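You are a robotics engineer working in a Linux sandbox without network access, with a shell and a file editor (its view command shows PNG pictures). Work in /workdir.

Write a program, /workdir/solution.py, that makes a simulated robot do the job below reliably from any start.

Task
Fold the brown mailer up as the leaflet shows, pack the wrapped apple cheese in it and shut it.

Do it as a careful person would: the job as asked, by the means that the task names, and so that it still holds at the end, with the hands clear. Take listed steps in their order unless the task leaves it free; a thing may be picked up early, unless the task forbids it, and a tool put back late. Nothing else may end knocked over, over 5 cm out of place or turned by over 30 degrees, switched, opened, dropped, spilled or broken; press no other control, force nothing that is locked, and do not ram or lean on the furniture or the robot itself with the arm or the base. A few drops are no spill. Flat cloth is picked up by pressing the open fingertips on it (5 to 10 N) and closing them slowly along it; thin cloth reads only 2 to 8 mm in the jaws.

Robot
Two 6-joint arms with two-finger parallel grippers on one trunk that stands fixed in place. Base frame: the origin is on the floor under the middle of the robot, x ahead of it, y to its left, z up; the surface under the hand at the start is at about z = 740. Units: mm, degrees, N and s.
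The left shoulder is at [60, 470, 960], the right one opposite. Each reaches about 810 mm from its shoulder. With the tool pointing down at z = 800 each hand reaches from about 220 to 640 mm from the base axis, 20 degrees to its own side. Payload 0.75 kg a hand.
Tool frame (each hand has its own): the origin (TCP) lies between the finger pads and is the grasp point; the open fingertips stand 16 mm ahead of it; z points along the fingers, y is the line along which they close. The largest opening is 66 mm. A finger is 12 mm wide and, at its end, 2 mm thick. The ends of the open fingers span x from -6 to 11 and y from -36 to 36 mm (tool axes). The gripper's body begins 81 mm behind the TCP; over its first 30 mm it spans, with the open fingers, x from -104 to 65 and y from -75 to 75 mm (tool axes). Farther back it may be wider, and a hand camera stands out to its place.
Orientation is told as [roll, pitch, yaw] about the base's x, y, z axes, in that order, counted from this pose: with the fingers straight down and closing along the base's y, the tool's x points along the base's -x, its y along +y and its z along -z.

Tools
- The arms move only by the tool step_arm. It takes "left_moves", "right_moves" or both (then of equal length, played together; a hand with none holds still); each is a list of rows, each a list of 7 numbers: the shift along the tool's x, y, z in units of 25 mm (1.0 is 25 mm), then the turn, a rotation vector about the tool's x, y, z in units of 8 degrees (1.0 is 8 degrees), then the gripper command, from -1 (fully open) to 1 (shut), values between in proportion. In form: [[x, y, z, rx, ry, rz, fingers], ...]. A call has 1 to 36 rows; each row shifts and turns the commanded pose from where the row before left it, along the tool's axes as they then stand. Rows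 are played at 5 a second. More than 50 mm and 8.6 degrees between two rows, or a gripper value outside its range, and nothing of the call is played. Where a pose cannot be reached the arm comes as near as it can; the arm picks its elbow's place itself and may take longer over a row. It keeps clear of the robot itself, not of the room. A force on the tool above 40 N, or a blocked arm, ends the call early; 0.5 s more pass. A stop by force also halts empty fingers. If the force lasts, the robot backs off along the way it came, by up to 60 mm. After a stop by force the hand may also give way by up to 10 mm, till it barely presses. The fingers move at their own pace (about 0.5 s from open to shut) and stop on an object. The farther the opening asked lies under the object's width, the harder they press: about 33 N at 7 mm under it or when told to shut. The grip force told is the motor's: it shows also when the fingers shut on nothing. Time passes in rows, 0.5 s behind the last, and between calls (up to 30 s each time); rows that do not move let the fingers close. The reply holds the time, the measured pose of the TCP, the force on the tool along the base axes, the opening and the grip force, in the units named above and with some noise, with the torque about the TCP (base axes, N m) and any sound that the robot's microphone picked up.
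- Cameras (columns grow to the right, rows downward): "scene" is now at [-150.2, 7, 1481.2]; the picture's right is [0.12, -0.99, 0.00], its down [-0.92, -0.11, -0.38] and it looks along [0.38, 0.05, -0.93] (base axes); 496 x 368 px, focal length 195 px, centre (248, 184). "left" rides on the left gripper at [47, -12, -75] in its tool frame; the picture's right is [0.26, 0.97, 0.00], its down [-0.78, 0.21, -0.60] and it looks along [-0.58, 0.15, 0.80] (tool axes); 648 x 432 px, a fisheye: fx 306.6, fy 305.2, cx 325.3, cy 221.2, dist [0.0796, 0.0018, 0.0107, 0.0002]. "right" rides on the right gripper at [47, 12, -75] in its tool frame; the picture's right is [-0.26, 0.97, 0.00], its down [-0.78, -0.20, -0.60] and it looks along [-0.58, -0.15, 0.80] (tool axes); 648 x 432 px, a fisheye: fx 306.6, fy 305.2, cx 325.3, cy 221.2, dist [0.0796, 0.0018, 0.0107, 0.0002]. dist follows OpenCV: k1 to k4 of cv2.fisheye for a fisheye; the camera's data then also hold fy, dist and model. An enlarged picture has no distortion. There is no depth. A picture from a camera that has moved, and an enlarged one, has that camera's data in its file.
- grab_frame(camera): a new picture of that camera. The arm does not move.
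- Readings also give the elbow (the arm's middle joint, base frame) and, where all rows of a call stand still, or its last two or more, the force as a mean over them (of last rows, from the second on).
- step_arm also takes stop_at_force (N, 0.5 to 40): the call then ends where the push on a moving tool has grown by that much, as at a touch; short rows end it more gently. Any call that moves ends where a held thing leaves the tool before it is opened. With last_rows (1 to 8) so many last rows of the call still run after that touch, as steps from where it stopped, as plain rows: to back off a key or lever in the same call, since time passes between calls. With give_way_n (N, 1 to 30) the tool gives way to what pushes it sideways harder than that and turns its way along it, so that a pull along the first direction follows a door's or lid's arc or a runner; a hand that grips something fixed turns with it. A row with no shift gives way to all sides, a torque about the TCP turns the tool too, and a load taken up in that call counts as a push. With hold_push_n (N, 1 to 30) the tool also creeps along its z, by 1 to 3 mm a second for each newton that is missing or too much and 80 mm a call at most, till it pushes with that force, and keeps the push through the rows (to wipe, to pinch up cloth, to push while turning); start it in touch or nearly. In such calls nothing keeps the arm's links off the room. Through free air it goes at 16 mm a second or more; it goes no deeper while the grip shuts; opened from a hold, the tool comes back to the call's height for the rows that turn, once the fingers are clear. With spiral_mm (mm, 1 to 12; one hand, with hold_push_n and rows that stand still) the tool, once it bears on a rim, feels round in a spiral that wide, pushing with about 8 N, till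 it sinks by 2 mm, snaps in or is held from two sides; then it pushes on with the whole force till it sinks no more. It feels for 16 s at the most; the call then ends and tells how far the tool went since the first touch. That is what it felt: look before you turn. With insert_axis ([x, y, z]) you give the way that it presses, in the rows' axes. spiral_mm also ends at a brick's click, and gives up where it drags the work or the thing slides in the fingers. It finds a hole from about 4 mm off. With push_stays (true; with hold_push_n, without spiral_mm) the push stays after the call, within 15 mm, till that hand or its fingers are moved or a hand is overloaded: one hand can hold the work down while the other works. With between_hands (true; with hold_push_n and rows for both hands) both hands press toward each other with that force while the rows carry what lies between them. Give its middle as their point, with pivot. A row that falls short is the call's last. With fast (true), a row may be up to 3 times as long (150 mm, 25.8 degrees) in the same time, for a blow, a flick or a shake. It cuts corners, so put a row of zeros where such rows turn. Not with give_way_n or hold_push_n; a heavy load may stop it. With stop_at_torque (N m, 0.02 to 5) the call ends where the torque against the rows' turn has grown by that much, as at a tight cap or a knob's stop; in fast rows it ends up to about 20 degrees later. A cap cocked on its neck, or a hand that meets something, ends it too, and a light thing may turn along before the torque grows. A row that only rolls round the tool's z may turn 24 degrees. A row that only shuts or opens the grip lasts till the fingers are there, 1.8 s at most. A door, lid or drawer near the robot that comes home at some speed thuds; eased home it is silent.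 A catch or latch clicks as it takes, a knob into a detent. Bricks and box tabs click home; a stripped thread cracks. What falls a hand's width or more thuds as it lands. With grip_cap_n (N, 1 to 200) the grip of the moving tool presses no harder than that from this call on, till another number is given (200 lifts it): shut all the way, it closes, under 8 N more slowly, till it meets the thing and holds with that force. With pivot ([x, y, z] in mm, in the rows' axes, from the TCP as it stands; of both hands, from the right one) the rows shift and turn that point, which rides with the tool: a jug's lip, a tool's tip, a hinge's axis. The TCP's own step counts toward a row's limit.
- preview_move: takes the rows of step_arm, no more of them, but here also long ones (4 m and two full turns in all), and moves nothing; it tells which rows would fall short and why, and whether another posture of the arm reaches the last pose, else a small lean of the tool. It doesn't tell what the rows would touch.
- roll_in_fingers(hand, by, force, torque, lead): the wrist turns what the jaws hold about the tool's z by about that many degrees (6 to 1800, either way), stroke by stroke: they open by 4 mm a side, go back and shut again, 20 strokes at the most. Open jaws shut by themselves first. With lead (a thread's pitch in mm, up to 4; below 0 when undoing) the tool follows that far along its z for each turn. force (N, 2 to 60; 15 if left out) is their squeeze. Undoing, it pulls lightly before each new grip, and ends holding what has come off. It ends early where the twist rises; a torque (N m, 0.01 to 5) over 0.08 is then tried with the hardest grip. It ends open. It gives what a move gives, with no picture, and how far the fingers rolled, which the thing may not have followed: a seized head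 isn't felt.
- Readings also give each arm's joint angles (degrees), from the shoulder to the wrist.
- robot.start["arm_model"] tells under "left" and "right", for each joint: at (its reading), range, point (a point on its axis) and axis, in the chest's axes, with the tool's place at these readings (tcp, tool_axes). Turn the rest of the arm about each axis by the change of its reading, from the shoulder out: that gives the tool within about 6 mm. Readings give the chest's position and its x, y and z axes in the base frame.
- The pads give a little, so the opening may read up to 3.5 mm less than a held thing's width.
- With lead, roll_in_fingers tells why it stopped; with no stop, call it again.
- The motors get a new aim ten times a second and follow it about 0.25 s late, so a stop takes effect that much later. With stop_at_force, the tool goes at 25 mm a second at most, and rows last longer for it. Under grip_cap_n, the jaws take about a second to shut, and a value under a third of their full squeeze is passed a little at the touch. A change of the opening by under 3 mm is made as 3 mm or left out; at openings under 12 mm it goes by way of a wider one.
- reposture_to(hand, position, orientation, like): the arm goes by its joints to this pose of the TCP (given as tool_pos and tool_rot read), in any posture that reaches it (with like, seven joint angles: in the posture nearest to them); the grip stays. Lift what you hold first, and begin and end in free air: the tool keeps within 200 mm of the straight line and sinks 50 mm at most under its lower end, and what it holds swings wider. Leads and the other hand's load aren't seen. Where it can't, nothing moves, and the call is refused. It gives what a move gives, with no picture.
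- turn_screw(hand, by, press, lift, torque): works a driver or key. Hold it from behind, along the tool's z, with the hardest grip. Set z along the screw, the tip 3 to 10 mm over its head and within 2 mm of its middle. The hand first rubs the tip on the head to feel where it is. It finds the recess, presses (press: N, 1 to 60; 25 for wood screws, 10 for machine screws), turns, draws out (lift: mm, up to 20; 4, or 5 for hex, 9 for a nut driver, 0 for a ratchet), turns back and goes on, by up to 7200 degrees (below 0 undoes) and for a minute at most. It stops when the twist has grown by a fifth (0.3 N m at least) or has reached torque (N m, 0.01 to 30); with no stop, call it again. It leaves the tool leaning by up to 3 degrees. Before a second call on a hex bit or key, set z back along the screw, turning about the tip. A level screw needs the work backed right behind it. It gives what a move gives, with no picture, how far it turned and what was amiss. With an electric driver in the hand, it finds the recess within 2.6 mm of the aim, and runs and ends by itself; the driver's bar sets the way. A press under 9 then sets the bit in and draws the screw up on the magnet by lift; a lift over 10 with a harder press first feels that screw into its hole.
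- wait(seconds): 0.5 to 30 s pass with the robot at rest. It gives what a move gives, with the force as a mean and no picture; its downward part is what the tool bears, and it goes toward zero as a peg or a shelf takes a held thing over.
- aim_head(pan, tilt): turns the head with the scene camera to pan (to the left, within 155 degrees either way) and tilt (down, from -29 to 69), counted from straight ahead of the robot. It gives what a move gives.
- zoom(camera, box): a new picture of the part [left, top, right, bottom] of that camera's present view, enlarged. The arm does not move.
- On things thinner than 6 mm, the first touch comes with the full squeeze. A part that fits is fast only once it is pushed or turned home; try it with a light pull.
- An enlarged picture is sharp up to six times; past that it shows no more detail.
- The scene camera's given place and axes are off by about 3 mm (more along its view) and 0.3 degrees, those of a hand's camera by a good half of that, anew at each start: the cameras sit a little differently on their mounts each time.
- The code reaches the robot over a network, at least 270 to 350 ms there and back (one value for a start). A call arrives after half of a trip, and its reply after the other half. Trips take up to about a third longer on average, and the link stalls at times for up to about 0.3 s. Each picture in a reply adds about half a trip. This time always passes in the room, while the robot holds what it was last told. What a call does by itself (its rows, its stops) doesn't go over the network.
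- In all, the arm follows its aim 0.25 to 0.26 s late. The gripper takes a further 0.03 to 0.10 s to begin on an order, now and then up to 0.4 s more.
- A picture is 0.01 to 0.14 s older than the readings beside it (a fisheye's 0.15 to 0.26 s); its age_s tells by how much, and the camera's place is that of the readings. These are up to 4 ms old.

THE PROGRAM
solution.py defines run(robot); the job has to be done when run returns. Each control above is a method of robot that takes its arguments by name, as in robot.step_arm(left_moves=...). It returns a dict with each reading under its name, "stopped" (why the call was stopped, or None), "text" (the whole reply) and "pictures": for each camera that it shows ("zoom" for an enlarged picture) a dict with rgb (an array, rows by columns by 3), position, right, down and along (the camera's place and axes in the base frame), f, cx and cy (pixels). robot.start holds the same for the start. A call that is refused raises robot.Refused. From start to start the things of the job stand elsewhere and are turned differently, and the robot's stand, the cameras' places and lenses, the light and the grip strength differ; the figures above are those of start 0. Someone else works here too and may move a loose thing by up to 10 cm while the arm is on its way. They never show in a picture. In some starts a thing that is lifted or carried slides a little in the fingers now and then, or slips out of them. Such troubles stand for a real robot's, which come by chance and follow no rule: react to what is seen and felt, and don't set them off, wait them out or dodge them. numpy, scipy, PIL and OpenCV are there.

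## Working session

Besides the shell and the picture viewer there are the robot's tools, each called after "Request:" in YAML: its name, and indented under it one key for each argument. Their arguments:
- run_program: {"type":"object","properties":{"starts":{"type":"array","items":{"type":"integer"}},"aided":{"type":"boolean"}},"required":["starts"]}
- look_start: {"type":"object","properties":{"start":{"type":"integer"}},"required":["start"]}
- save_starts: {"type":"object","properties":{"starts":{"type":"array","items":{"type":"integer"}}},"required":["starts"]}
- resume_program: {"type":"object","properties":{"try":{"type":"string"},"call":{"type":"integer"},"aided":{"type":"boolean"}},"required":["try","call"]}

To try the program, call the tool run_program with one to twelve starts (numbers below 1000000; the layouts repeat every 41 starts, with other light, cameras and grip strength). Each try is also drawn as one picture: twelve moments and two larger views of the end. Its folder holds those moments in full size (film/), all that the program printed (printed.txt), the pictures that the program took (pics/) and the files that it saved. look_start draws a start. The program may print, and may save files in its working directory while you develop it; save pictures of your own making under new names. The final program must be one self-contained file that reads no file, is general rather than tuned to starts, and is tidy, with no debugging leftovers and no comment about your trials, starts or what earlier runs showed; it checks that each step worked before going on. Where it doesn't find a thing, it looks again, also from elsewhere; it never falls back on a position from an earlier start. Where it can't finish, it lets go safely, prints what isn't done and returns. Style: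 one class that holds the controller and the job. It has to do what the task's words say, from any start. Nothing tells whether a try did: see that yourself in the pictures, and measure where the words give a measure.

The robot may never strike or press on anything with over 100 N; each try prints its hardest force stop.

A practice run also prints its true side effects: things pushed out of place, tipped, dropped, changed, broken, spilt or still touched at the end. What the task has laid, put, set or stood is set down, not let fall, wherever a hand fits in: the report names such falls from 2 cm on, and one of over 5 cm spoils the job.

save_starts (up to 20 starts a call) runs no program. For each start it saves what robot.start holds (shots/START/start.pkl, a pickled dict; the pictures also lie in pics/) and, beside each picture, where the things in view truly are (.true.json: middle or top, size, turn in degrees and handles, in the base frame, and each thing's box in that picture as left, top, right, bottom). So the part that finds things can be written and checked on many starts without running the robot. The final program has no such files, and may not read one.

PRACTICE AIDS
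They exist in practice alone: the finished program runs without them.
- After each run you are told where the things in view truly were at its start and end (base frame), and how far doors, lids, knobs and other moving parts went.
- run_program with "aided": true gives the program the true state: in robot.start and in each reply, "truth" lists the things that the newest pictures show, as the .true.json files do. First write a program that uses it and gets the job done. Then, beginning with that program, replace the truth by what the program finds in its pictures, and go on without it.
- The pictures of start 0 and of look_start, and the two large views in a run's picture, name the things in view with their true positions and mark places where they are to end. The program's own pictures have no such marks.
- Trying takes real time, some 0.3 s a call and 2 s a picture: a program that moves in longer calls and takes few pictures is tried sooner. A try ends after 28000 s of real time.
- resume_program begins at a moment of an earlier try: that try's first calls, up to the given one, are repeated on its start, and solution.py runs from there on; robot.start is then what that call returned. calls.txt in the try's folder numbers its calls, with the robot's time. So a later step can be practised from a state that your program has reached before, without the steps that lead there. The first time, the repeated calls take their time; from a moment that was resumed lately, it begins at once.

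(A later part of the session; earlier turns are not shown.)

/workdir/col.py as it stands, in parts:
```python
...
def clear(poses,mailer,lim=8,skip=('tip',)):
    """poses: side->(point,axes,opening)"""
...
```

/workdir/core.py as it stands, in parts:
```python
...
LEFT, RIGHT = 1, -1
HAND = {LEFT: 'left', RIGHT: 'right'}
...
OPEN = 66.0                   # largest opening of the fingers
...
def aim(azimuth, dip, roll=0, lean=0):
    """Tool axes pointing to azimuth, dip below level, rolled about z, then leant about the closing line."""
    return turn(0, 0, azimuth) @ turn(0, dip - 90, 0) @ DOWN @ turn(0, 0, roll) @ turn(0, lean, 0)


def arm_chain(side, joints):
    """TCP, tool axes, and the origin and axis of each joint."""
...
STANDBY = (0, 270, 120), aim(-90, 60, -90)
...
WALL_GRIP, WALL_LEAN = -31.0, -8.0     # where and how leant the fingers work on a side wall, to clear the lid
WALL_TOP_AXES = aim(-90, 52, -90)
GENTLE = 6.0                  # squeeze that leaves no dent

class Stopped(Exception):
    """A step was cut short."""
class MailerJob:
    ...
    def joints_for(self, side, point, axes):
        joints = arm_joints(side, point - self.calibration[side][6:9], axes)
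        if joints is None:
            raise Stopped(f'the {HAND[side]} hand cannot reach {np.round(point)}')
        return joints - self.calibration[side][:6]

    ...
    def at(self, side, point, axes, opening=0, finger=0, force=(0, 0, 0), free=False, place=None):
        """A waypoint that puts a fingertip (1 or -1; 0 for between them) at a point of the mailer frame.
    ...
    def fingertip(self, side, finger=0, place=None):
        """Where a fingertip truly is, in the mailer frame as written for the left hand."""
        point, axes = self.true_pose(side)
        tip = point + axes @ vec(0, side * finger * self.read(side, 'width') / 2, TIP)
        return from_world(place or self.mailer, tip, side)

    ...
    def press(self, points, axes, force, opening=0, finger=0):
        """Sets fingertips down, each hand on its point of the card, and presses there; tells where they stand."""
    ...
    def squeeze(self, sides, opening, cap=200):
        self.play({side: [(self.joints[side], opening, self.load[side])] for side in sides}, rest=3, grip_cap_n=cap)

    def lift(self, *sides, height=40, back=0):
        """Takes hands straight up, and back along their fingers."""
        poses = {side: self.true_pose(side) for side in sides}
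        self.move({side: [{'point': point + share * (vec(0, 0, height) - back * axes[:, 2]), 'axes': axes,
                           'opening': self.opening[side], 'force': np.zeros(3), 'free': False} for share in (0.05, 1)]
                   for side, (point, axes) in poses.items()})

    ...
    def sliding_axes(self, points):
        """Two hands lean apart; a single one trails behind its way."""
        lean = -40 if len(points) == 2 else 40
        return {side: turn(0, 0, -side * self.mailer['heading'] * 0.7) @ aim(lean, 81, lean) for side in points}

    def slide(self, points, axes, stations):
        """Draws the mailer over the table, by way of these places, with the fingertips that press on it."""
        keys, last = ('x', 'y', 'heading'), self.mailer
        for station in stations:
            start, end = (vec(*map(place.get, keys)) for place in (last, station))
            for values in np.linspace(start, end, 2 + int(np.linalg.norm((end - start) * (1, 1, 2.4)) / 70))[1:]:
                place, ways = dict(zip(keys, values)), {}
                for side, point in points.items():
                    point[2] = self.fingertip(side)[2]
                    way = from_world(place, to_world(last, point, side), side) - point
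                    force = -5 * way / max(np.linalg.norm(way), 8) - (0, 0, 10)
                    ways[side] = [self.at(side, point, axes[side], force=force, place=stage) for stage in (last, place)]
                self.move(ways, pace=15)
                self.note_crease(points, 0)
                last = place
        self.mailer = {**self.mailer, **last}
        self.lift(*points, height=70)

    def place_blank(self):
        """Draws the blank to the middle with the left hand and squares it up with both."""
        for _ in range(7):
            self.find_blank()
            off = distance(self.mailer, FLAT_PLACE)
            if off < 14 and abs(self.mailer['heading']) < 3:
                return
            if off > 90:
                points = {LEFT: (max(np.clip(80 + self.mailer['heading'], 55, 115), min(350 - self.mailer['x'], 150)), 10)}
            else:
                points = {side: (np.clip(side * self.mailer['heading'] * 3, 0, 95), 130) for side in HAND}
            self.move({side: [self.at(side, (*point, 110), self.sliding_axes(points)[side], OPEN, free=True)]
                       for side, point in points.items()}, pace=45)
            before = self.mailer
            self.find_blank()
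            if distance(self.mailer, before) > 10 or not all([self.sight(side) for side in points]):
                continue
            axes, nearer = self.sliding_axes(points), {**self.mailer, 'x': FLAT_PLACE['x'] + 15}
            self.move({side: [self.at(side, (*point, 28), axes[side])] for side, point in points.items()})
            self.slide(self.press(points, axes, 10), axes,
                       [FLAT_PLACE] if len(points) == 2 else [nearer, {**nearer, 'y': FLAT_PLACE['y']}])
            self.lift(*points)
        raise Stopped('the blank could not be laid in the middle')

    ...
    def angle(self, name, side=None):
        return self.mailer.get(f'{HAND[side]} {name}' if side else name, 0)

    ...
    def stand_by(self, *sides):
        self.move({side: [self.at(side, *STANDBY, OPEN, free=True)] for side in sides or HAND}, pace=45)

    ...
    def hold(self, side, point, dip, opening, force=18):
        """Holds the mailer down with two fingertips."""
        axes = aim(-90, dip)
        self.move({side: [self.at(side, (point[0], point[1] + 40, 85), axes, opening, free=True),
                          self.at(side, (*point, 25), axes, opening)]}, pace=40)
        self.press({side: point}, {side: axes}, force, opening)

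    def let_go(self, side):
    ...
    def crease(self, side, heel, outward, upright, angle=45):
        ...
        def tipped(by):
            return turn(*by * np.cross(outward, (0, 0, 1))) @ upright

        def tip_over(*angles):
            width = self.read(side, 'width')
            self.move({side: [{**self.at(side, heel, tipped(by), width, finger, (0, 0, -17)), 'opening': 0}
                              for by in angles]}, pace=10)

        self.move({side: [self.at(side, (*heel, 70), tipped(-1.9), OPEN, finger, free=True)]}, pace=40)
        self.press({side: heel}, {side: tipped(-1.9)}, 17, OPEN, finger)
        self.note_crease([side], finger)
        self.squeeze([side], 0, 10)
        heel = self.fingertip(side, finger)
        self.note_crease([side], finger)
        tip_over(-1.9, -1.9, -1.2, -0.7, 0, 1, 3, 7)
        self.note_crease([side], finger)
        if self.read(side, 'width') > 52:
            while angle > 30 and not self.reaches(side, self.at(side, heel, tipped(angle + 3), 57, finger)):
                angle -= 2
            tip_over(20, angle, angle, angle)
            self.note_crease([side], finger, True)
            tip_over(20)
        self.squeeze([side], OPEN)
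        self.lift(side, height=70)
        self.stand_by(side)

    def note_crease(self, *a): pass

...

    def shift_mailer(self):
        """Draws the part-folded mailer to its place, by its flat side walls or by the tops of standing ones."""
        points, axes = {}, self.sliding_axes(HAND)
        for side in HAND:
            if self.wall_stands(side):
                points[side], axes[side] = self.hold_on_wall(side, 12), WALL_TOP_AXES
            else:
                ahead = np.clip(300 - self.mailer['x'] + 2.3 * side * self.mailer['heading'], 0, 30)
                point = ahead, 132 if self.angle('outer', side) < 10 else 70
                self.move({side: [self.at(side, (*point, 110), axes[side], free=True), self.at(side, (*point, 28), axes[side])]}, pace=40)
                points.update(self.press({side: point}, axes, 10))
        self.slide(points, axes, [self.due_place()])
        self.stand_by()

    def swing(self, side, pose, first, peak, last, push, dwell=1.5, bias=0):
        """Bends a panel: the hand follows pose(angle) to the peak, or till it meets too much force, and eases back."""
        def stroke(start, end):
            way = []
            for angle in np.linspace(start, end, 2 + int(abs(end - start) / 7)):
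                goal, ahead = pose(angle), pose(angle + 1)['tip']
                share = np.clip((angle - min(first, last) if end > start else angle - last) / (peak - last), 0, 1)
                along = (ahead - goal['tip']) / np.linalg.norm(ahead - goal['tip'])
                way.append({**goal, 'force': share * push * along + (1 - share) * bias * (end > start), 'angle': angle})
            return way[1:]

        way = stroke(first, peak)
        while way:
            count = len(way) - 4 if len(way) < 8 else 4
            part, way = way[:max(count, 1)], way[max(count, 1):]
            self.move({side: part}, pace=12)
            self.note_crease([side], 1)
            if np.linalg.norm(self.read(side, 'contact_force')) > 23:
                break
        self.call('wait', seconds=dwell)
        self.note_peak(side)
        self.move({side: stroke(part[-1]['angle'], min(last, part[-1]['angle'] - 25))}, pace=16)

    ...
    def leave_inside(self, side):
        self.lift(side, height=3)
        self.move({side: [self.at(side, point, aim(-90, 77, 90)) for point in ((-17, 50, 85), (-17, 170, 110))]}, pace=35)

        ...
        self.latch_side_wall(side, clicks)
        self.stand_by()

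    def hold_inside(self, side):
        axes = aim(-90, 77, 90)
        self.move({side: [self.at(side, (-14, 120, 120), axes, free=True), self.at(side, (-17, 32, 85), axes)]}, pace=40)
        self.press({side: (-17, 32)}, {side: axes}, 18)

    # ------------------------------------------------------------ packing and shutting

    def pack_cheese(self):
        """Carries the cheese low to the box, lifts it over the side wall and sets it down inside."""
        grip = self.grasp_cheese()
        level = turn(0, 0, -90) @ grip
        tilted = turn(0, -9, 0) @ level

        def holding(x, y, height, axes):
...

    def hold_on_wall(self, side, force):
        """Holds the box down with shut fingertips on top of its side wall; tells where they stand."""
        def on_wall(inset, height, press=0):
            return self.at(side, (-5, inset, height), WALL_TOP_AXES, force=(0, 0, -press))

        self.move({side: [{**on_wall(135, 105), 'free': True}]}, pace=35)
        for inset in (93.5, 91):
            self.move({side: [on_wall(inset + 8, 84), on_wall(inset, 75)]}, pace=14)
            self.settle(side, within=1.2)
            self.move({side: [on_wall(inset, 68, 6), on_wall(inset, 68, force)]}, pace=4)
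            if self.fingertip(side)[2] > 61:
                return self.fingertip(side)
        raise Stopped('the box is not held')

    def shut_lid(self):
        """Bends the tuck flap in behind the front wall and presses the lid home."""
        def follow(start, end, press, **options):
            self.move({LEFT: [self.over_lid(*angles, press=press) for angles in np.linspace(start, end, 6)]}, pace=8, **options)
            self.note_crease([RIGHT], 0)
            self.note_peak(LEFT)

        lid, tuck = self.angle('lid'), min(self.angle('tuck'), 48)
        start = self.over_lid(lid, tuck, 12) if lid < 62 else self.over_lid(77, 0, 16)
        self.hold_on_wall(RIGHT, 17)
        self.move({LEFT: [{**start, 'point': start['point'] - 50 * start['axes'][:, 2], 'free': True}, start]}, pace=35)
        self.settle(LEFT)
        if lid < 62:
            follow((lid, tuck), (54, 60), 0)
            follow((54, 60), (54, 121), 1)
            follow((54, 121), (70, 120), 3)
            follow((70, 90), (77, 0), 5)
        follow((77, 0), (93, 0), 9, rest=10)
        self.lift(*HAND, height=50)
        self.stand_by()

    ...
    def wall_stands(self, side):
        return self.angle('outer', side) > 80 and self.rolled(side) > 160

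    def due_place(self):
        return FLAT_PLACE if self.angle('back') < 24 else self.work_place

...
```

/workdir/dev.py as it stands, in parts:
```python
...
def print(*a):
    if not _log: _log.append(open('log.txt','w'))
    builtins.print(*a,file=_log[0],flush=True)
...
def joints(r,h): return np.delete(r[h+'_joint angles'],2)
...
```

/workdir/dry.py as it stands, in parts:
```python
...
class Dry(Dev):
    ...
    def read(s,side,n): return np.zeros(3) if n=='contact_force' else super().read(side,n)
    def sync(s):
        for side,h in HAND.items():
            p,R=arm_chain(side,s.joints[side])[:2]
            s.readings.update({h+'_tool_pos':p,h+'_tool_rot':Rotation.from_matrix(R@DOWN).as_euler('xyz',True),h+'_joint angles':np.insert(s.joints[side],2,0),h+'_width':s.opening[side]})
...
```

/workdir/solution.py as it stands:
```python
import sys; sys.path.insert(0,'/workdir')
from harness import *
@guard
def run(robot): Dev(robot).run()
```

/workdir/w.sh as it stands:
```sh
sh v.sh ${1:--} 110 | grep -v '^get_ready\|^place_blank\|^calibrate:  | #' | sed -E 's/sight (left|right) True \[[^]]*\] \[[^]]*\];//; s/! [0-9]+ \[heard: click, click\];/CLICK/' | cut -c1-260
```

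```bash
cd /workdir; sh w.sh | awk '/####/{p=($2 ~ /start(9|4)$/)} p'; grep -h MISREAD runs/071_start[31]/log.txt | cut -c1-200
```

```text
#### runs/071_start4
clear_cheese:  seen hand 84 1.7; #31 317,171,8
crease_inner_wall R: Rin=21 | #117 304,34,1
crease_inner_wall L: Lin=21 | #135 303,34,1
crease_back_ear: LbE=21 | #150 302,34,0
raise_back_wall: LbE=3 b=43 | #174 304,38,-1
shift_mailer: b=39 | #193 394,5,0
crease_front_wall: f=19 | #208 394,6,0
overbend_front_wall: f=94 RfE=-36 LfE=-35 | #238 395,6,0
overbend_back_wall: press 24 39; LbE=-21 b=91 RbE=-23 | #266 385,12,4
shift_mailer: ! 270 stopped in row 1 (left hand): FORCE at 40 N; shift mailer : stopped in row 1 (left hand): FORCE at 40 N;  | #287 385,12,4
shift_mailer: b=83 lid=-44 | MISREAD 305 {lid: -44>-6}; #308 392,2,2
overbend_back_wall: press 24 35; lid=-36 | MISREAD 328 {lid: -36>-8}; #331 386,4,4
shift_mailer:  | MISREAD 346 {lid: -36>-9}; #349 398,-2,0
fold_ears L: LbE=88 b=77 f=87 LfE=84 | MISREAD 385 {lid: -37>-10}; #388 399,-2,0
fold_ears R: RfE=86 RbE=88 | MISREAD 425 {lid: -37>-10}; #428 400,-2,1
fold_side_wall R: Rtop=57 Rout=31 | MISREAD 458 {lid: -38>-10}; ! 466 stopped in row 2 (right hand): FORCE at 40 N; fold side wall : stopped in row 2 (right hand): FORCE at 40 N; Rin=54 Rtop=42 Rout=52 | MISREAD 479 {lid
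fold_side_wall R: ! 497 stopped in row 2 (right hand): the held thing left the tool; ! 499 stopped (right hand): the held thing left the tool; seen mailer 38.1; seen mailer 39.0; seen mailer 13.4; seen mailer 41.1; seen mailer 41.1; seen mailer 38.1; seen mail
#### runs/071_start9
clear_cheese:  seen hand 85 4.4; cheese 75.1 103 583.2, -230.5, 0.3; #29 396,314,12
crease_inner_wall R: Rin=15 | #117 308,33,1
crease_inner_wall L: Lin=20 | #135 308,32,2
crease_back_ear: LbE=20 | #151 306,34,1
raise_back_wall: press 18 29; LbE=2 b=42 | #176 307,37,1
shift_mailer:  | #193 396,4,1
crease_front_wall:  | #209 396,2,0
crease_front_wall: b=38 | #226 410,-9,-1
crease_front_wall:  | #239 408,-10,-2
crease_front_wall:  | #255 422,-23,-3
shift_mailer:  | #274 401,3,0
 Not done: crease front wall and all that follows it (it failed again and again).;
   MISREAD 530 {'tuck': '89>96'}
   MISREAD 548 {'tuck': '89>98'}
```

```bash
cd /workdir; awk '/>> overbend_back_wall/{c++} c==1' runs/071_start4/log.txt | head -36 | cut -c1-220; echo; awk '/>> crease_front_wall/{c++} c>=1 && c<=2' runs/071_start9/log.txt | cut -c1-200; echo;  awk '/>> crease_front_wall/{c++} c==1' runs/071_start4/log.txt | head -8| cut -c1-200; ls runs/071_start4 | head -8;  ls runs/071_start4/pics | wc -l
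```

```text
>> overbend_back_wall
  press 24 39
249 l tip [99.5 72.6 82.6] err [-0.1  0.6  1.4] F [ 0.3  0.9 -4.4] w 0.0 [99.5 72.6 82.6] 20.7
250 l tip [54.8 72.6 82.6] err [-3.6  0.5 -2.4] F [13.6 -2.3 -5.6] w 0.0 [54.8 72.6 82.6] 19.8
251 l tip [13.9 68.  64.2] err [-10.3  -4.2  -6.2] F [ 8.9 -3.3 -0.2] w 0.0 [13.9 68.  64.2] 20.5
252 l tip [ 6.4 68.1 58.6] err [-11.   -4.2  -6.1] F [ 8.5 -3.8 -0.2] w 0.0 [ 6.4 68.1 58.6] 20.7
253 l tip [ 4.2 68.7 57.3] err [-6.5 -3.4 -1.8] F [ 8.5 -3.7 -0.7] w 0.0 [ 4.2 68.7 57.3] 20.5
254 l tip [ 1.6 69.4 54.9] err [-2.8 -2.7  2. ] F [10.  -4.3 -0.2] w 0.0 [ 1.6 69.4 54.9] 20.3
255 l tip [-0.1 69.4 52.2] err [ 1.  -2.5  6.3] F [10.2 -5.   3.1] w 0.0 [-0.1 69.4 52.2] 20.0
256 l tip [ 0.3 69.4 47.6] err [ 5.9 -2.3  9.2] F [ 7.4 -1.7 14.9] w 0.0 [ 0.3 69.4 47.6] 20.4
257 l tip [-5.3 70.5 39.9] err [ 0.6 -1.4  1.7] F [ 4.4 -2.   9.5] w 0.0 [-5.3 70.5 39.9]
   ang 263 {Rinner: 20, Lback ear: -21, Rfront ear: -36, Rback ear: -23, Linner: 20, back: 91, Lfront ear: -35, front: 93} [389.0, 9.0, 742.0] 4.0 0
== overbend_back_wall: call 266 t 573.7 385.3 11.8 4.0
>> shift_mailer
   ! 270 stopped in row 1 (left hand): the force on the tool passed its limit at 40 N (the readings are from after the stop); the commanded pose is now the measured one
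shift mailer was cut short: stopped in row 1 (left hand): the force on the tool passed its limit at 40 N (the readings are from after the stop); the commanded pose is now the measured one
   ang 284 {Rinner: 20, Lback ear: -21, Rfront ear: -36, Rback ear: -23, Linner: 20, back: 88, Lfront ear: -35, front: 93} [389.0, 9.0, 741.0] 4.0 0
== shift_mailer: call 287 t 614.2 385.2 11.7 3.9
>> shift_mailer
302 l tip [ 22.9 119.1   4.2] err [4.2 0.9 0.2] F [-6.2  6.7  9.9] w 0.0 [ 22.9 119.1   4.2] 0.0
302 r tip [  4.3 148.4   3.2] err [ 0.1 -0.3  0.7] F [3.  8.9 7.5] w 0.0 [  4.3 148.4   3.2] 20.1
   ang 305 {Rinner: 20, Lback ear: -21, Rfront ear: -36, Rback ear: -23, Linner: 20, back: 83, lid: -44, Lfront ear: -35, front: 93} [396.0, -1.0, 741.0] 2.0 0
   MISREAD 305 {'lid': '-44>-6'}
== shift_mailer: call 308 t 654.9 392.4 1.5 1.6

>> crease_front_wall
200 l tip [-65.4  78.9   0.8] err [-0.2  0.5 -1.1] F [ 1.8 -1.5 22.6] w 66.0 [-131.4   79.    -1.8] 0.1
201 l tip [-66.6  79.1   0.9] err [ 4.6  0.9 -1. ] F [ 1.9 -0.5 20.2] w 53.7 [-120.2   79.3   -1.7] 8.6
202 l tip [-66.9  79.4   1. ] err [ 5.3  0.5 -0.7] F [-2.   3.2 17.8] w 42.2 [-108.8   79.6    6. ] 0.1
   ang 206 {Rinner: 16, Linner: 20, Lback ear: 2, back: 39} [397.0, -6.0, 742.0] 0.0 0
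== crease_front_wall: call 209 t 400.0 395.6 1.9 0.5
>> crease_front_wall
215 l tip [-63.1  75.7   1. ] err [ 0.9  0.4 -0.4] F [-4.4  7.  23. ] w 65.6 [-128.6   75.6   -1.5] 0.0
216 l tip [-63.7  75.    1.4] err [ 5.3 -0.2 -0. ] F [-1.5  5.1 20.9] w 55.4 [-119.    74.9   -1.1] 9.1
217 l tip [-63.8  75.4   1.9] err [-0.2  0.3  0.3] F [-5.8  6.6 21.5] w 55.4 [-118.8   75.6    8.3] 8.2
218 l tip [-80.   84.5   2.2] err [  3.1   9.2 -18.7] F [ 2.7 -1.6  3.1] w 0.3 [-80.2  84.5   2.4] 0.0
   ang 223 {Rinner: 16, Linner: 20, Lback ear: 2, back: 38} [412.0, -17.0, 742.0] -2.0 0
== crease_front_wall: call 226 t 445.3 410.2 -9.0 -1.4

>> crease_front_wall
197 l tip [-63.7  77.2   3.5] err [-0.3 -0.2 -0.1] F [-0.8 -0.3 24.5] w 65.9 [-129.6   77.7    1. ] 0.0
198 l tip [-63.6  76.9   4.1] err [ 3.4 -0.5  0.4] F [ 2.4 -2.1 21.2] w 58.5 [-122.    77.3    1.4] 8.3
199 l tip [-63.7  77.6   3.8] err [-0.2  0.7 -0.3] F [-5.7  7.5 21.6] w 58.5 [-121.8   78.1   10.8] 7.9
200 l tip [-61.2  77.6   6.1] err [2.5 0.7 1.9] F [-7.3 10.8 24.1] w 58.1 [-102.3   77.9   47.2] 9.9
   ang 205 {Rinner: 20, Lback ear: 2, Linner: 20, back: 39, front: 19} [398.0, 3.0, 741.0] 0.0 0
== crease_front_wall: call 208 t 409.7 393.6 5.8 0.4
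>> overbend_front_wall
calls.txt
film
film.png
log.txt
look114.pkl
look132.pkl
look147.pkl
look171.pkl
194
```

```bash
cd /workdir; ls runs/071_start4/pics | awk -F_ '$1>=260 && $1<=310' | tr '\n' ' '; sed -n 264,275p runs/071_start4/calls.txt | cut -c1-250; ls runs/071_start9/pics | awk -F_ '$1>=190 && $1<=230' | tr '\n' ' '; cat sheet.py; grep -B1 -A3 'crease_front_wall$' runs/071_start[13]/log.txt runs/069_start*/log.txt | grep tip | cut -c1-170
```

```text
264_zoom.json 264_zoom.png 265_scene.json 265_scene.png 266_zoom.json 266_zoom.png 294_zoom.json 294_zoom.png 295_scene.json 295_scene.png 296_zoom.json 296_zoom.png 264 571.0 s grab_frame
265 572.2 s zoom
266 573.7 s wait
267 577.4 s step_arm
268 578.7 s step_arm
269 579.8 s step_arm
270 581.1 s step_arm
271 582.2 s reposture_to
272 583.3 s reposture_to
273 585.0 s step_arm
274 586.4 s step_arm
275 587.9 s step_arm
198_zoom.json 198_zoom.png 199_scene.json 199_scene.png 200_zoom.json 200_zoom.png 216_zoom.json 216_zoom.png 217_scene.json 217_scene.png 218_zoom.json 218_zoom.png import sys,glob,os
from PIL import Image,ImageDraw
# usage: sheet.py run pattern cols [scale] [first:last]
run=sorted(glob.glob(f'runs/{sys.argv[1]}*'))[-1] if sys.argv[1]!='-' else sorted(glob.glob('runs/*'),key=os.path.getmtime)[-1]
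f=sorted(set(sum([glob.glob(f'{run}/pics/*{p}*.png') for p in sys.argv[2].split(',')],[])))
cols=int(sys.argv[3]);sc=float(sys.argv[4]) if len(sys.argv)>4 else 1
if len(sys.argv)>5: f=eval(f'f[{sys.argv[5]}]')
w,h=int(496*sc),int(368*sc)
W=Image.new('RGB',(w*cols,h*((len(f)+cols-1)//cols)))
for i,x in enumerate(f):
    m=Image.open(x).convert('RGB');k=min(w/m.width,h/m.height);m=m.resize((int(m.width*k),int(m.height*k)),Image.LANCZOS)
    ImageDraw.Draw(m).text((2,2),os.path.basename(x)[:-4],fill=(255,255,0));W.paste(m,((i%cols)*w,(i//cols)*h))
W.save('pics/a.png');print(run,len(f))
runs/071_start1/log.txt-191 l tip [-65.1  77.2   3.3] err [-0.5  0.  -0.9] F [-0.4 -0.6 24.1] w 65.7 [-130.7   77.2    0.6] 0.1
runs/071_start1/log.txt-192 l tip [-64.9  77.7   3.4] err [ 3.9  0.7 -0.8] F [ 2.5  0.4 22.3] w 57.0 [-121.8   77.9    0.6] 8.8
runs/071_start1/log.txt-193 l tip [-65.2  77.3   4. ] err [-0.3 -0.4  0.4] F [-6.4  8.8 23.3] w 56.6 [-121.5   77.5   10.6] 9.0
runs/071_start3/log.txt-207 l tip [-65.4  76.8   3.2] err [ 0.3 -0.3 -0.2] F [-0.3  0.9 25.4] w 65.7 [-131.    76.8    0.5] 0.1
runs/071_start3/log.txt-208 l tip [-65.7  77.3   3.3] err [ 3.4  0.3 -0.1] F [ 1.4  1.8 23.9] w 58.6 [-124.2   77.4    0.5] 9.4
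runs/071_start3/log.txt-209 l tip [-65.9  77.    4. ] err [-0.4 -0.3  0.5] F [-5.7  7.8 23.3] w 58.6 [-124.1   77.3   10.6] 8.6
runs/069_start17/log.txt-200 l tip [-60.8  74.1   3.8] err [ 0.4 -0.4  0. ] F [-4.   5.9 21.7] w 65.5 [-126.2   73.6    1.2] 0.0
runs/069_start17/log.txt-201 l tip [-60.7  74.    3.3] err [ 1.5 -0.5 -0.4] F [-2.9  1.9 24.1] w 63.6 [-124.2   73.5    0.8] 9.6
runs/069_start17/log.txt-202 l tip [-61.1  73.6   3.8] err [-0.4 -0.6  0.2] F [-6.3  7.3 22.2] w 63.3 [-123.9   73.3   11. ] 8.2
runs/069_start3/log.txt-240 l tip [-63.3  78.5   3.3] err [ 0.3 -0.6 -0.1] F [-1.1 -2.1 27.9] w 65.5 [-128.7   78.3    0.8] 0.0
runs/069_start3/log.txt-241 l tip [-64.3  78.7   3.3] err [ 1.4 -0.4 -0. ] F [-1.8  2.2 25.4] w 61.3 [-125.5   78.5    0.8] 7.8
runs/069_start3/log.txt-242 l tip [-63.8  78.6   3.7] err [ 0.5 -0.2  0.3] F [-6.5  8.  23.9] w 61.1 [-124.5   78.5   10.9] 9.1
runs/069_start5/log.txt-190 l tip [-66.6  77.2   2.9] err [ 0.  -0.1 -0.3] F [ 2.4 -2.3 20.8] w 65.9 [-132.4   77.3    0.2] 0.0
runs/069_start5/log.txt-191 l tip [-67.2  77.8   2.9] err [ 3.6  0.9 -0.2] F [ 2.6  0.3 19.3] w 57.2 [-124.3   78.2    0.3] 9.9
runs/069_start5/log.txt-192 l tip [-67.   77.9   3.5] err [0.2 0.1 0.5] F [-5.3  7.8 21.9] w 56.9 [-123.5   78.2   10.3] 9.7
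runs/069_start9/log.txt-194 l tip [-65.4  77.4   1.6] err [ 0.9 -0.3  0.5] F [-1.  -0.2 26. ] w 65.6 [-130.9   77.4   -0.9] 0.0
runs/069_start9/log.txt-195 l tip [-66.1  77.3   1.7] err [ 6.  -0.1  0.5] F [ 0.3  1.3 23. ] w 53.7 [-119.7   77.5   -0.8] 8.4
runs/069_start9/log.txt-196 l tip [-67.4  77.7   2. ] err [ 8.4  0.5 -1.1] F [ 0.4  1.9 16.6] w 33.7 [-100.9   77.7    5.8] 0.1
runs/069_start9/log.txt-211 l tip [-61.1  75.3   1. ] err [ 0.8  0.6 -1.1] F [-5.4  4.6 22.1] w 65.3 [-126.4   74.9   -1.5] 0.0
runs/069_start9/log.txt-212 l tip [-61.6  75.    1. ] err [ 4.2  0.3 -1.1] F [-0.5  1.3 19.9] w 57.5 [-119.    74.7   -1.5] 8.3
runs/069_start9/log.txt-213 l tip [-61.   74.8   2.2] err [ 0.5 -0.1  1.1] F [-6.   6.2 22.3] w 57.5 [-118.1   75.     8.9] 8.6
```

```bash
cd /workdir; for r in runs/067_* runs/069_* runs/071_*; do echo "## $r"; python3 - $r/log.txt <<'P'
import sys,re
L=open(sys.argv[1]).read().split('>> ')
pos=None; out=[]; cr=[]
for b in L[1:]:
    name=b.split('\n')[0]; m=re.search(r'== .*? t [\d.]+ (.*)',b)
    if not m: continue
    p=[float(x) for x in m[1].split()]
    if name.startswith('crease') and 'tuck' not in name:
        w=re.findall(r' w ([\d.]+)',b); cr.append(name[7:9]+':'+'/'.join(str(round(float(x))) for x in w[1:]))
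    if pos and not name.startswith(('shift','place','clear','calib','get')):
        d=[round(a-c) for a,c in zip(p,pos)]; pr=re.findall(r'press (\d+ \d+)',b)
        if max(map(abs,d))>3 or pr: out.append(f"{name.replace('overbend_','o').replace('_wall','').replace('fold_','')}{d}{pr or ''}".replace(', ',',').replace("'",''))
    pos=p
print(' '.join(cr)); print(' '.join(out))
P
done; cat dr.py dry.py | cut -c1-200
```

```text
## runs/067_start12
in:57/56/56 in:58/57/57 ba:58/58/54 fr:56/56/56
pack_cheese[-5,-1,0] wings[-2,7,0] shut_lid[28,7,-13]
## runs/067_start29
in:63/62/58 in:61/61/58 ba:57/56/54 fr:58/58/58
ofront[4,2,-1] side -1[-3,5,0] side 1[-4,4,-1]
## runs/069_start17
in:58/58/58 in:58/58/58 ba:59/59/54 fr:64/63/60
raise_back[5,3,-1] ofront[4,4,0] oback[-32,14,12] side -1[4,4,0] pack_cheese[-6,-2,0] crease_tuck[5,1,0]
## runs/069_start3
in:64/58/33 in:57/57/57 in:57/56/56 in:57/56/55 ba:58/58/55 fr:61/61/60
crease_inner -1[3,10,-1] ears 1[7,-2,-1] ears 1[6,-4,-2] ears 1[8,-2,-2] ears 1[7,-2,-2]
## runs/069_start5
in:56/55/55 in:58/58/58 ba:57/57/54 fr:57/57/57
ofront[3,4,-1] side 1[-2,4,-1] pack_cheese[-4,-1,0]
## runs/069_start9
in:60/60/58 in:56/56/55 ba:58/57/54 fr:54/34 fr:58/58/58
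crease_front[6,-3,-2] crease_front[4,0,-1] pack_cheese[-3,183,-34]
## runs/071_start1
in:57/57/57 in:58/58/58 ba:58/58/54 fr:57/57/57
oback[-6,4,2][24 35] side -1[-4,3,0] side 1[-2,4,-1] pack_cheese[-6,-2,0]
## runs/071_start3
in:57/57/56 in:58/57/57 ba:59/58/54 fr:59/59/58
crease_inner 1[-1,-4,1] oback[-2,3,1][24 31] ears -1[2,-3,0][18 30] side -1[-2,4,0] pack_cheese[-5,-2,-1]
## runs/071_start4
in:61/61/58 in:60/60/58 ba:59/59/54 fr:58/58/58
oback[-10,6,4][24 39] oback[-6,3,2][24 35] side -1[4,8,-1]
## runs/071_start9
in:56/56/56 in:60/59/58 ba:58/57/54 fr:54/42 fr:55/55/0 fr:53/34 fr:56/56/0
raise_back[1,3,0][18 29] crease_front[15,-11,-2] crease_front[14,-12,-1]
"""dry run of solution.py with clearance report per step; EFFECT gives the angles that each step leaves"""
import sys,dry,harness
from dry import *
import col
EFFECT={'':{},'crease_inner_wall':{'{} inner':20},'crease_back_ear':{'left back ear':18},'raise_back_wall':{'back':40,'left back ear':3},'crease_front_wall':{'front':20},'overbend_front_wall':{'front'
'fold_ears':{'front':85,'back':81,'{} front ear':82,'{} back ear':82},'raise_side_wall':{'{} outer':45},'prep':{'{} outer':45},'crease_wall_top':{'{} outer':30,'{} top':55},'roll_side_wall':{'{} outer
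d=Dry(39); d.real=d.mailer={'x':float(sys.argv[1]) if len(sys.argv)>1 else 330.,'y':35. if float(sys.argv[1])<340 else 0.,'heading':0.}
if len(sys.argv)>2: d.mailer.update(eval(sys.argv[2]))
for s in HAND:
    w=d.at(s,*STANDBY); d.joints[s]=d.joints_for(s,w['point'],w['axes']); d.command[s]=arm_chain(s,d.joints[s])[:2]
d.cheese=d.realcheese=d.waiting={'x':590,'y':-330,'heading':0}; d.sync()
for h in HAND.values(): d.readings[h+'_grip_force']=0
d.find_mailer=lambda *a:d.mailer.update({f'{HAND[d.arg[0]]} outer':30,f'{HAND[d.arg[0]]} top':56}) if d.label=='fold_side_wall' else None; d.note_peak=d.note_crease=lambda *a:None
rd=d.read; d.read=lambda s,n:np.array(60.) if n=='width' and d.opening[s]==0 and d.label.startswith(('crease_i','crease_f','crease_w'+'i','pack')) else rd(s,n)
REC=[]; import os; MARGIN=float(os.environ.get('M',4))
_pf=core.panel_frame
def pf(panel,angles):
    a,o=_pf(panel,angles); LAST.clear(); LAST.update({k:float(v) for k,v in angles.items()}); return a,o
LAST={}; core.panel_frame=pf
_at=d.at
def at(side,*a,**k):
    w=_at(side,*a,**k); REC.append((side,w['point'],w['axes'],dict(LAST))); return w
d.at=at
def st_angles(name,st,m):
    p,R=arm_chain(LEFT,st[LEFT][0])[:2]
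    r=min((r for r in REC if r[0]==LEFT),key=lambda r:np.linalg.norm(r[1]-p)+np.linalg.norm(turn_of(r[2].T@R)))[3]
    if 'left wing' in r: r={**r,'right wing':r['left wing']}
    return r
def step(name,*a):
    REC.clear(); LAST.clear(); d.path=[]; d.label=name; d.arg=a; getattr(d,name)(*a); W={}
    for i,(l,st,m,c) in enumerate(d.path):
        if i%2: continue
        if name in('fold_wings','fold_ears','overbend_front_wall','overbend_back_wall','shut_lid','crease_tuck','raise_back_wall'): m={**m,**st_angles(name,st,m)}
        for k,v in col.clear({s:(*arm_chain(s,q)[:2],60 if w==0 and name.startswith(('crease_i','crease_f','crease_b','pack')) else w) for s,(q,w) in st.items()},m,MARGIN).items(): W.setdefault(k,[]).
    q=np.array([[p[1][s][0] for s in HAND] for p in d.path])
    print(name,a if name!='shift_mailer' else '',len(q),'rows q5min',q[:,:,4].min(0).round(),'|q4,q6|max',abs(q[:,:,3::2]).max((0,1)).round(),'; '.join(f'{a}/{b} {min(v)[0]:.0f}@{v[0][1]}-{v[-1][1]}' 
    d.packed|=name=='pack_cheese'
    d.mailer={**d.mailer,**{k.format(HAND[a[0]] if a and name!='shift_mailer' else ''):v for k,v in EFFECT.get(name,{}).items()}}; d.real=d.mailer
d.work_place={'x':float(sys.argv[3]) if len(sys.argv)>3 else 397.,'y':0.,'heading':0.}; d.do=step; core.print=print
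d.run()
"""offline dry run: ideal arms, no pictures"""
import harness,builtins,pickle,json,types,sys
from harness import *
harness._f.append(sys.stdout); core.print=lambda *a:None
class Dry(Dev):
    def __init__(s,n=39):
        st=pickle.load(open(f'/workdir/shots/{n}/start.pkl','rb')); s.n=0; s.truth={}; s.path=[]; s.label=''
        MailerJob.__init__(s,types.SimpleNamespace(start=st)); s.readings=dict(st)
        th={}
        for c in('scene','left','right'): th.update({t['name']:t for t in json.load(open(f'/workdir/shots/{n}/pics/000_{c}.true.json'))['things']})
        P=lambda t:{'x':t['centre'][0],'y':t['centre'][1],'heading':t['yaw']+90}
        s.real=P(th['brown mailer']); s.realcheese=P(th['wrapped apple cheese']); s.mailer=dict(s.real); s.cheese=dict(s.realcheese)
        for side in HAND: s.joints[side]=s.read_joints(side); s.command[side]=s.read_pose(side)
    def call(s,tool,**a): s.n+=1; s.sync(); return {'stopped':None,'text':''}
    def read(s,side,n): return np.zeros(3) if n=='contact_force' else super().read(side,n)
    def sync(s):
        for side,h in HAND.items():
            p,R=arm_chain(side,s.joints[side])[:2]
            s.readings.update({h+'_tool_pos':p,h+'_tool_rot':Rotation.from_matrix(R@DOWN).as_euler('xyz',True),h+'_joint angles':np.insert(s.joints[side],2,0),h+'_width':s.opening[side]})
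    def reposture(s,side,p,R): super().reposture(side,p,R); s.sync()
    def play(s,plans,rest=0,**o):
        for i in range(max(map(len,plans.values()))):
            s.path.append((s.label,{side:(plans[side][min(i,len(plans[side])-1)][:2] if side in plans else (s.joints[side],s.opening[side])) for side in HAND},dict(s.mailer),dict(s.cheese)))
        return super().play(plans,rest,**o)
    def find_blank(s,level=False): s.mailer=dict(s.real); return True
    def find_cheese(s): s.cheese=dict(s.realcheese); return True
    def sight(s,side): s.sightings[side].append(0); return True
    def hand_view(s,side): return None,None
    def holds_cheese(s): s.realcheese=dict(s.waiting); return True
    def slide(s,points,axes,stations): super().slide(points,axes,stations); s.real={**s.real,**stations[-1]}; s.mailer=dict(s.real)
    def snap(s,name): pass
    def shot(s,*a,**k): pass
    def zoom(s,*a,**k): pass
    def say(s,*a): pass
core.fit_cheese=lambda v,p,span:(p,99)
if __name__=='__main__':
    import col
    for n in range(41):
        d=Dry(n); c=d.cheese
        d.choose_places=lambda:None; d.get_ready()
        d.waiting={'x':590,'y':max(-330,c['y']-165),'heading':0}
        try:
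            for st in('clear_cheese','place_blank','calibrate'): getattr(d,st)()
            q=np.array([[p[1][s][0] for s in HAND] for p in d.path]); X=min(pts[:,0][pts[:,2]<850].min(initial=999) for p in d.path[::3] for s in HAND for pts in col.cloud(s,*arm_chain(s,p[1][s][0])[:
        except Stopped as e: print('\n',n,st,e)
```

```bash
cd /workdir; python3 - <<'P'
s=open('core.py').read()
old=s[s.index("    def shift_mailer(self):"):s.index("    def swing(self, side")]
new='''    def shift_mailer(self):
        """Draws the part-folded mailer to its place; each hand presses where the panels on its side leave room."""
        points, axes = {}, self.sliding_axes(HAND)
        for side in HAND:
            if self.wall_stands(side):
                points[side], axes[side] = self.hold_on_wall(side, 12), WALL_TOP_AXES
            elif self.angle('outer', side) > 10:
                points[side], axes[side] = self.hold_inside(side, 10), INSIDE_AXES
            elif self.angle('back') > 55 or self.angle('front') > 55:
                points[side], axes[side] = self.hold(side, (-8, 125), 58, 0, 11), aim(-90, 58)
            else:
                point = np.clip(300 - self.mailer['x'] + 2.3 * side * self.mailer['heading'], 0, 30), 132
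                self.move({side: [self.at(side, (*point, 110), axes[side], free=True),
                                  self.at(side, (*point, 28), axes[side])]}, pace=40)
                points.update(self.press({side: point}, axes, 10))
        self.slide(points, axes, [self.due_place()])
        self.stand_by()

'''
s=s.replace(old,new)
s=s.replace('''        """Holds the mailer down with two fingertips."""''','''        """Holds the mailer down with two fingertips; tells where they stand."""''')
s=s.replace("        self.press({side: point}, {side: axes}, force, opening)\n","        return self.press({side: point}, {side: axes}, force, opening)[side]\n")
old=s[s.index("    def hold_inside(self, side):"):s.index("    # ------------------------------------------------------------ packing")]
new='''    def hold_inside(self, side, force=18):
        """Holds the box down by its floor; tells where the fingertips stand."""
        self.move({side: [self.at(side, (-14, 120, 120), INSIDE_AXES, free=True),
                          self.at(side, (-17, 32, 85), INSIDE_AXES)]}, pace=40)
        return self.press({side: (-17, 32)}, {side: INSIDE_AXES}, force)[side]

'''
s=s.replace(old,new)
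s=s.replace("self.at(side, point, aim(-90, 77, 90)) for point in ((-17, 50, 85)","self.at(side, point, INSIDE_AXES) for point in ((-17, 50, 85)")
s=s.replace("WALL_TOP_AXES = aim(-90, 52, -90)\n","WALL_TOP_AXES, INSIDE_AXES = aim(-90, 52, -90), aim(-90, 77, 90)\n")
old=s[s.index("        self.move({side: [self.at(side, (*heel, 70), tipped(-1.9), OPEN, finger, free=True)]}, pace=40)"):s.index("        heel = self.fingertip(side, finger)\n")]
new='''        self.move({side: [self.at(side, (*heel, 70), tipped(-1.9), OPEN, finger, free=True)]}, pace=40)
        for tries_left in (2, 1, 0):
            heel = self.press({side: heel}, {side: tipped(-1.9)}, 17, OPEN, finger)[side][:2]
            self.note_crease([side], finger)
            self.squeeze([side], 0, 10)
            miss = self.read(side, 'width') - 59.5
            if abs(miss) < 3.3 or not tries_left:
                break
            self.note_crease([side], finger)
            self.squeeze([side], OPEN)
            heel = heel + outward[:2] * np.clip(miss, -6, 4) * (miss > -14)
            self.lift(side, height=10)
'''
s=s.replace(old,new)
open('core.py','w').write(s)
P
cat > sd.py <<'E'
"""clearances of shift_mailer in many states"""
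import sys,dry,harness,col
from dry import *
def W(h,o,t,i): return {f'{h} outer':o,f'{h} top':t,f'{h} inner':i}
def E(h,f,b): return {f'{h} front ear':f,f'{h} back ear':b}
F={**W('left',0,0,20),**W('right',0,0,20)}; UP={'front':85,'back':80,**F}; IN={**UP,**E('left',85,88),**E('right',85,88)}; BOX={**IN,'back':88,**W('left',90,81,99),**W('right',90,81,99)}
S={'a':{'back':41,**F},'a20':{'back':41,'front':20,**F},'a70':{'back':41,'front':70,**F,**E('left',-10,0),**E('right',-10,0)},'a94':{'back':41,'front':94,**F,**E('left',-35,0),**E('right',-35,0)},'b':{**UP,'back':91,'front':94,**E('left',-35,-21),**E('right',-35,-21)},
'b2':{**UP,**E('left',85,88),**E('right',-35,-21)},'in':IN,'R45':{**IN,**W('right',45,0,20)},'R30':{**IN,**W('right',31,55,18)},'R50':{**IN,**W('right',51,53,62)},'Rup':{**IN,**W('right',90,81,99)},'RupL30':{**IN,**W('right',90,81,99),**W('left',31,55,18)},'RupL50':{**IN,**W('right',90,81,99),**W('left',51,53,62)},
'box':BOX,'wings':{**BOX,'lid':30,'left wing':86,'right wing':86},'tuck':{**BOX,'lid':38,'tuck':48,'left wing':86,'right wing':86},'l78':{**BOX,'lid':78,'tuck':43,'left wing':88,'right wing':88}}
for name,st in S.items():
  for off in((-25,15,9),(25,-20,-9)):
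    d=Dry(39); d.work_place={'x':400.,'y':0.,'heading':0.}; d.real=d.mailer={'x':400+off[0],'y':off[1],'heading':off[2],**st}
    for s in HAND:
        w=d.at(s,*STANDBY,place=d.work_place); d.joints[s]=d.joints_for(s,w['point'],w['axes']); d.command[s]=arm_chain(s,d.joints[s])[:2]
    d.cheese=d.realcheese=d.waiting={'x':590,'y':-330,'heading':0}; d.sync(); d.note_peak=d.note_crease=d.note_seen=lambda *a:None
    pl=d.play; sl=d.slide; cut=[]
    mv=d.move
    def move(ways,*a,**k):
        mv(ways,*a,**k)
        if k.get('pace')==15: cut.append(len(d.path))
    d.move=move
    def slide(*a): cut.append(len(d.path)); sl(*a)
    d.slide=slide
    try: d.shift_mailer()
    except Stopped as e: print(name,off,e); continue
    Wc={}
    for i,(l,q,m,c) in enumerate(d.path):
        if i%2 or cut[0]<=i<cut[-1]: continue
        for k,v in col.clear({s:(*arm_chain(s,j)[:2],w) for s,(j,w) in q.items()},m,8).items(): Wc.setdefault(k,[]).append((v,i))
    print(name,off[0],cut[0],'; '.join(f'{a}/{b} {min(v)[0]:.0f}@{v[0][1]}-{v[-1][1]}' for (a,b),v in Wc.items() if 'tip' not in a or 'outer' not in b and 'top' not in b and 'base' not in b))
E
export OMP_NUM_THREADS=1; time python3 sd.py 2>&1 | cut -c1-330; cat col.py | cut -c1-220
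```

```text
a -25 39 
a 25 37 
a20 -25 39 
a20 25 37 
a70 -25 51 
a70 25 51 
a94 -25 51 
a94 25 51 
b -25 51 
b 25 51 
b2 -25 51 
b2 25 51 
in -25 51 
in 25 51 
R45 -25 63 r.fin-1/right inner 6@86-88; r.fin+1/right inner -0@88-88
R45 25 66 r.fin-1/right inner 4@90-90; r.fin+1/right inner 4@90-92
R30 -25 63 r.rail/right inner 6@58-70; r.fin-1/right inner 5@82-84; r.fin+1/right inner 4@84-84
R30 25 66 r.rail/right inner 6@62-74; r.fin-1/right inner 1@86-86; r.fin+1/right inner 5@88-88
R50 -25 63 r.fin-1/right inner -1@58-72; r.eye/right inner 7@62-62
R50 25 66 r.fin-1/right inner -1@62-74; r.eye/right inner 7@64-72
Rup -25 37 r.d405/right wing -0@32-44
Rup 25 39 r.d405/right wing -0@34-46
RupL30 -25 52 l.rail/left inner 6@34-58; r.d405/right wing -0@48-58; l.fin-1/left inner 5@70-72; l.fin+1/left inner 4@72-72
RupL30 25 51 l.rail/left inner 6@34-58; r.d405/right wing -0@46-58; l.fin-1/left inner 1@70-70; l.fin+1/left inner 5@72-72
RupL50 -25 52 l.fin-1/left inner -1@34-60; l.eye/left inner 7@38-50; r.d405/right wing -0@48-58
RupL50 25 51 l.fin-1/left inner -1@34-58; l.eye/left inner 7@38-56; r.d405/right wing -0@46-58
box -25 25 l.d405/left wing 1@8-32; r.d405/right wing 1@20-32
box 25 25 l.d405/left wing 1@8-32; r.d405/right wing 1@20-32
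wings -25 25 l.fin-1/left wing 5@8-34; l.rail/tuck 8@8-32; r.fin-1/right wing 5@20-34; r.rail/tuck 8@20-32
wings 25 25 l.fin-1/left wing 5@8-34; l.rail/tuck 8@8-32; r.fin-1/right wing 5@20-34; r.rail/tuck 8@20-32
tuck -25 25 l.fin-1/left wing 5@8-34; r.fin-1/right wing 5@20-34
tuck 25 25 l.fin-1/left wing 5@8-34; r.fin-1/right wing 5@20-34
l78 -25 25 
l78 25 25 
"""approximate clearance checker (dev)"""
from core import *
from scipy.spatial import cKDTree
from scipy.ndimage import distance_transform_edt
DT=[distance_transform_edt(s==0)/2 for s in STENCILS]
def box(x,y,z,h=6):
    g=np.stack(np.meshgrid(*[np.linspace(a,b,2+int(abs(b-a)/h)) for a,b in(x,y,z)],indexing='ij'),-1)
    m=np.ones(g.shape[:3],bool); m[1:-1,1:-1,1:-1]=0; return g[m]
def parts(side,w):
    P={}
    for f in(1,-1):
        pts=[box((-6-.3*d,6+.3*d),(f*w/2,f*(w/2+2+.4*min(d,72))),(16-d,16-d),4) for d in np.arange(0,92,3.)]
        pts=np.concatenate(pts); n=f*side
        P[f'tip{n:+d}']=pts[pts[:,2]>0]; P[f'fin{n:+d}']=pts[pts[:,2]<=0]
    P['rail']=np.r_[box((-18,18),(-75,75),(-77,-97)),box((-32,32),(-45,45),(-77,-111))]
    P['d405']=np.r_[box((-104,-58),(-22,22),(-81,-125)),box((-60,-30),(-12,12),(-100,-125))]
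    P['eye']=box((38,65),(-12*side-9,-12*side+9),(-68,-100))
    P['body']=box((-32,32),(-32,32),(-111,-235),8)
    return P
def cloud(side,p,R,w,q=None):
    P={k:p+v@R.T for k,v in parts(side,w).items()}
    q=arm_joints(side,p,R) if q is None else q
    if q is not None:
        o=arm_chain(side,q)[2]; a,b=o[2],o[3]; u=(b-a)/300; v=np.cross(u,(0,0,1)); v/=np.linalg.norm(v); n=np.cross(u,v)
        P['arm']=np.array([a+u*t+28*(v*np.cos(k)+n*np.sin(k)) for t in range(0,301,15) for k in np.arange(0,6.28,.6)])
    return P
def clear(poses,mailer,lim=8,skip=('tip',)):
    """poses: side->(point,axes,opening)"""
    C={s:cloud(s,*v) for s,v in poses.items()}; out={}
    A,O=panel_frames(mailer)
    for s,P in C.items():
        for k,pts in P.items():
            n=HAND[s][0]+'.'+k
            if not k.startswith(skip):
                out[n,'table']=pts[:,2].min()-TABLE
                for i,name in enumerate(PANELS):
                    l=(pts-O[i])@A[i]; c=np.clip(np.round((l[:,:2]+STENCIL_ORIGIN)*2),0,vec(*STENCIL_SIZE)-1).astype(int)
                    out[n,name]=np.hypot(DT[i][c[:,0],c[:,1]],l[:,2]).min()-HALF
            out[n,'plate']=np.hypot(np.maximum(pts[:,0]-180,0),np.maximum(abs(pts[:,2]-814)-19,0)).min()
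    if len(C)==2:
        for k,a in C[LEFT].items():
            t=cKDTree(a)
            for j,b in C[RIGHT].items(): out['l.'+k,'r.'+j]=t.query(b,distance_upper_bound=30)[0].min()-8
    return {k:v for k,v in out.items() if v<lim}
def sweep(items,lim=8):
    """items: (tag,{side:waypoint},mailer) -> worst clearances"""
    worst={}; qs={}
    for tag,ways,m in items:
        for s,w in ways.items():
            q=arm_joints(s,w['point'],w['axes'])
            if q is None: print('UNREACHABLE',tag,HAND[s])
            else: qs.setdefault(s,[]).append(q)
        for k,v in clear({s:(w['point'],w['axes'],w['opening']) for s,w in ways.items()},m,lim).items():
            worst.setdefault(k,[]).append((v,tag))
    print('  ',{HAND[s][0]:f'q5 {np.min(q,0)[4]:.0f}..{np.max(q,0)[4]:.0f} q4 {np.min(q,0)[3]:.0f}..{np.max(q,0)[3]:.0f} q6 {np.min(q,0)[5]:.0f}..{np.max(q,0)[5]:.0f}' for s,q in qs.items()})
    print('  ','; '.join(f'{a}/{b} {min(v)[0]:.0f}@{v[0][1]}'+(f'-{v[-1][1]}' if len(v)>1 else '') for (a,b),v in worst.items()))
class J(MailerJob):
    def __init__(s,x=330): s.mailer={'x':x,'y':0,'heading':0}
real	1m7.852s
user	1m7.285s
sys	0m0.332s
```

```bash
cd /workdir; python3 - <<'P'
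s=open('core.py').read()
s=s.replace("points[side], axes[side] = self.hold_on_wall(side, 12), WALL_TOP_AXES","axes[side] = aim(-90 if self.angle('wing', side) > 50 else -72, 52, -90)\n                points[side] = self.hold_on_wall(side, 12, axes[side])")
s=s.replace("self.hold_inside(side, 10), INSIDE_AXES","self.hold_inside(side, 10, 18), INSIDE_AXES")
s=s.replace("def hold_inside(self, side, force=18):","def hold_inside(self, side, force=18, inset=32):")
s=s.replace("self.at(side, (-17, 32, 85), INSIDE_AXES)]}, pace=40)\n        return self.press({side: (-17, 32)}","self.at(side, (-17, inset, 85), INSIDE_AXES)]}, pace=40)\n        return self.press({side: (-17, inset)}")
s=s.replace("def hold_on_wall(self, side, force):","def hold_on_wall(self, side, force, axes):").replace("(-5, inset, height), WALL_TOP_AXES,","(-5, inset, height), axes,").replace("self.hold_on_wall(RIGHT, 17)","self.hold_on_wall(RIGHT, 17, aim(-90, 52, -90))")
s=s.replace("WALL_TOP_AXES, INSIDE_AXES = aim(-90, 52, -90), aim(-90, 77, 90)\n","INSIDE_AXES = aim(-90, 77, 90)\n")
s=s.replace("        self.lift(*points, height=70)\n","        self.lift(*points, height=115 - min(point[2] for point in points.values()))\n")
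s=s.replace("            self.lift(*points)\n        raise Stopped('the blank could not be laid","        raise Stopped('the blank could not be laid")
open('core.py','w').write(s)
P
grep -n WALL_TOP core.py; export OMP_NUM_THREADS=1; sed -i 's/^for name,st in S.items():/for name,st in S.items():\n  if len(sys.argv)>1 and name not in sys.argv: continue/' sd.py; python3 sd.py R45 R30 R50 Rup RupL30 RupL50 box b 2>&1 | cut -c1-330
```

```text
b -25 51 
b 25 51 
R45 -25 63 
R45 25 66 
R30 -25 63 
R30 25 66 
R50 -25 63 r.fin-1/right inner 7@60-70
R50 25 66 r.fin-1/right inner 7@64-72
Rup -25 37 
Rup 25 40 
RupL30 -25 52 
RupL30 25 52 
RupL50 -25 52 l.fin-1/left inner 7@36-56
RupL50 25 52 l.fin-1/left inner 7@36-58
box -25 26 
box 25 26 
```

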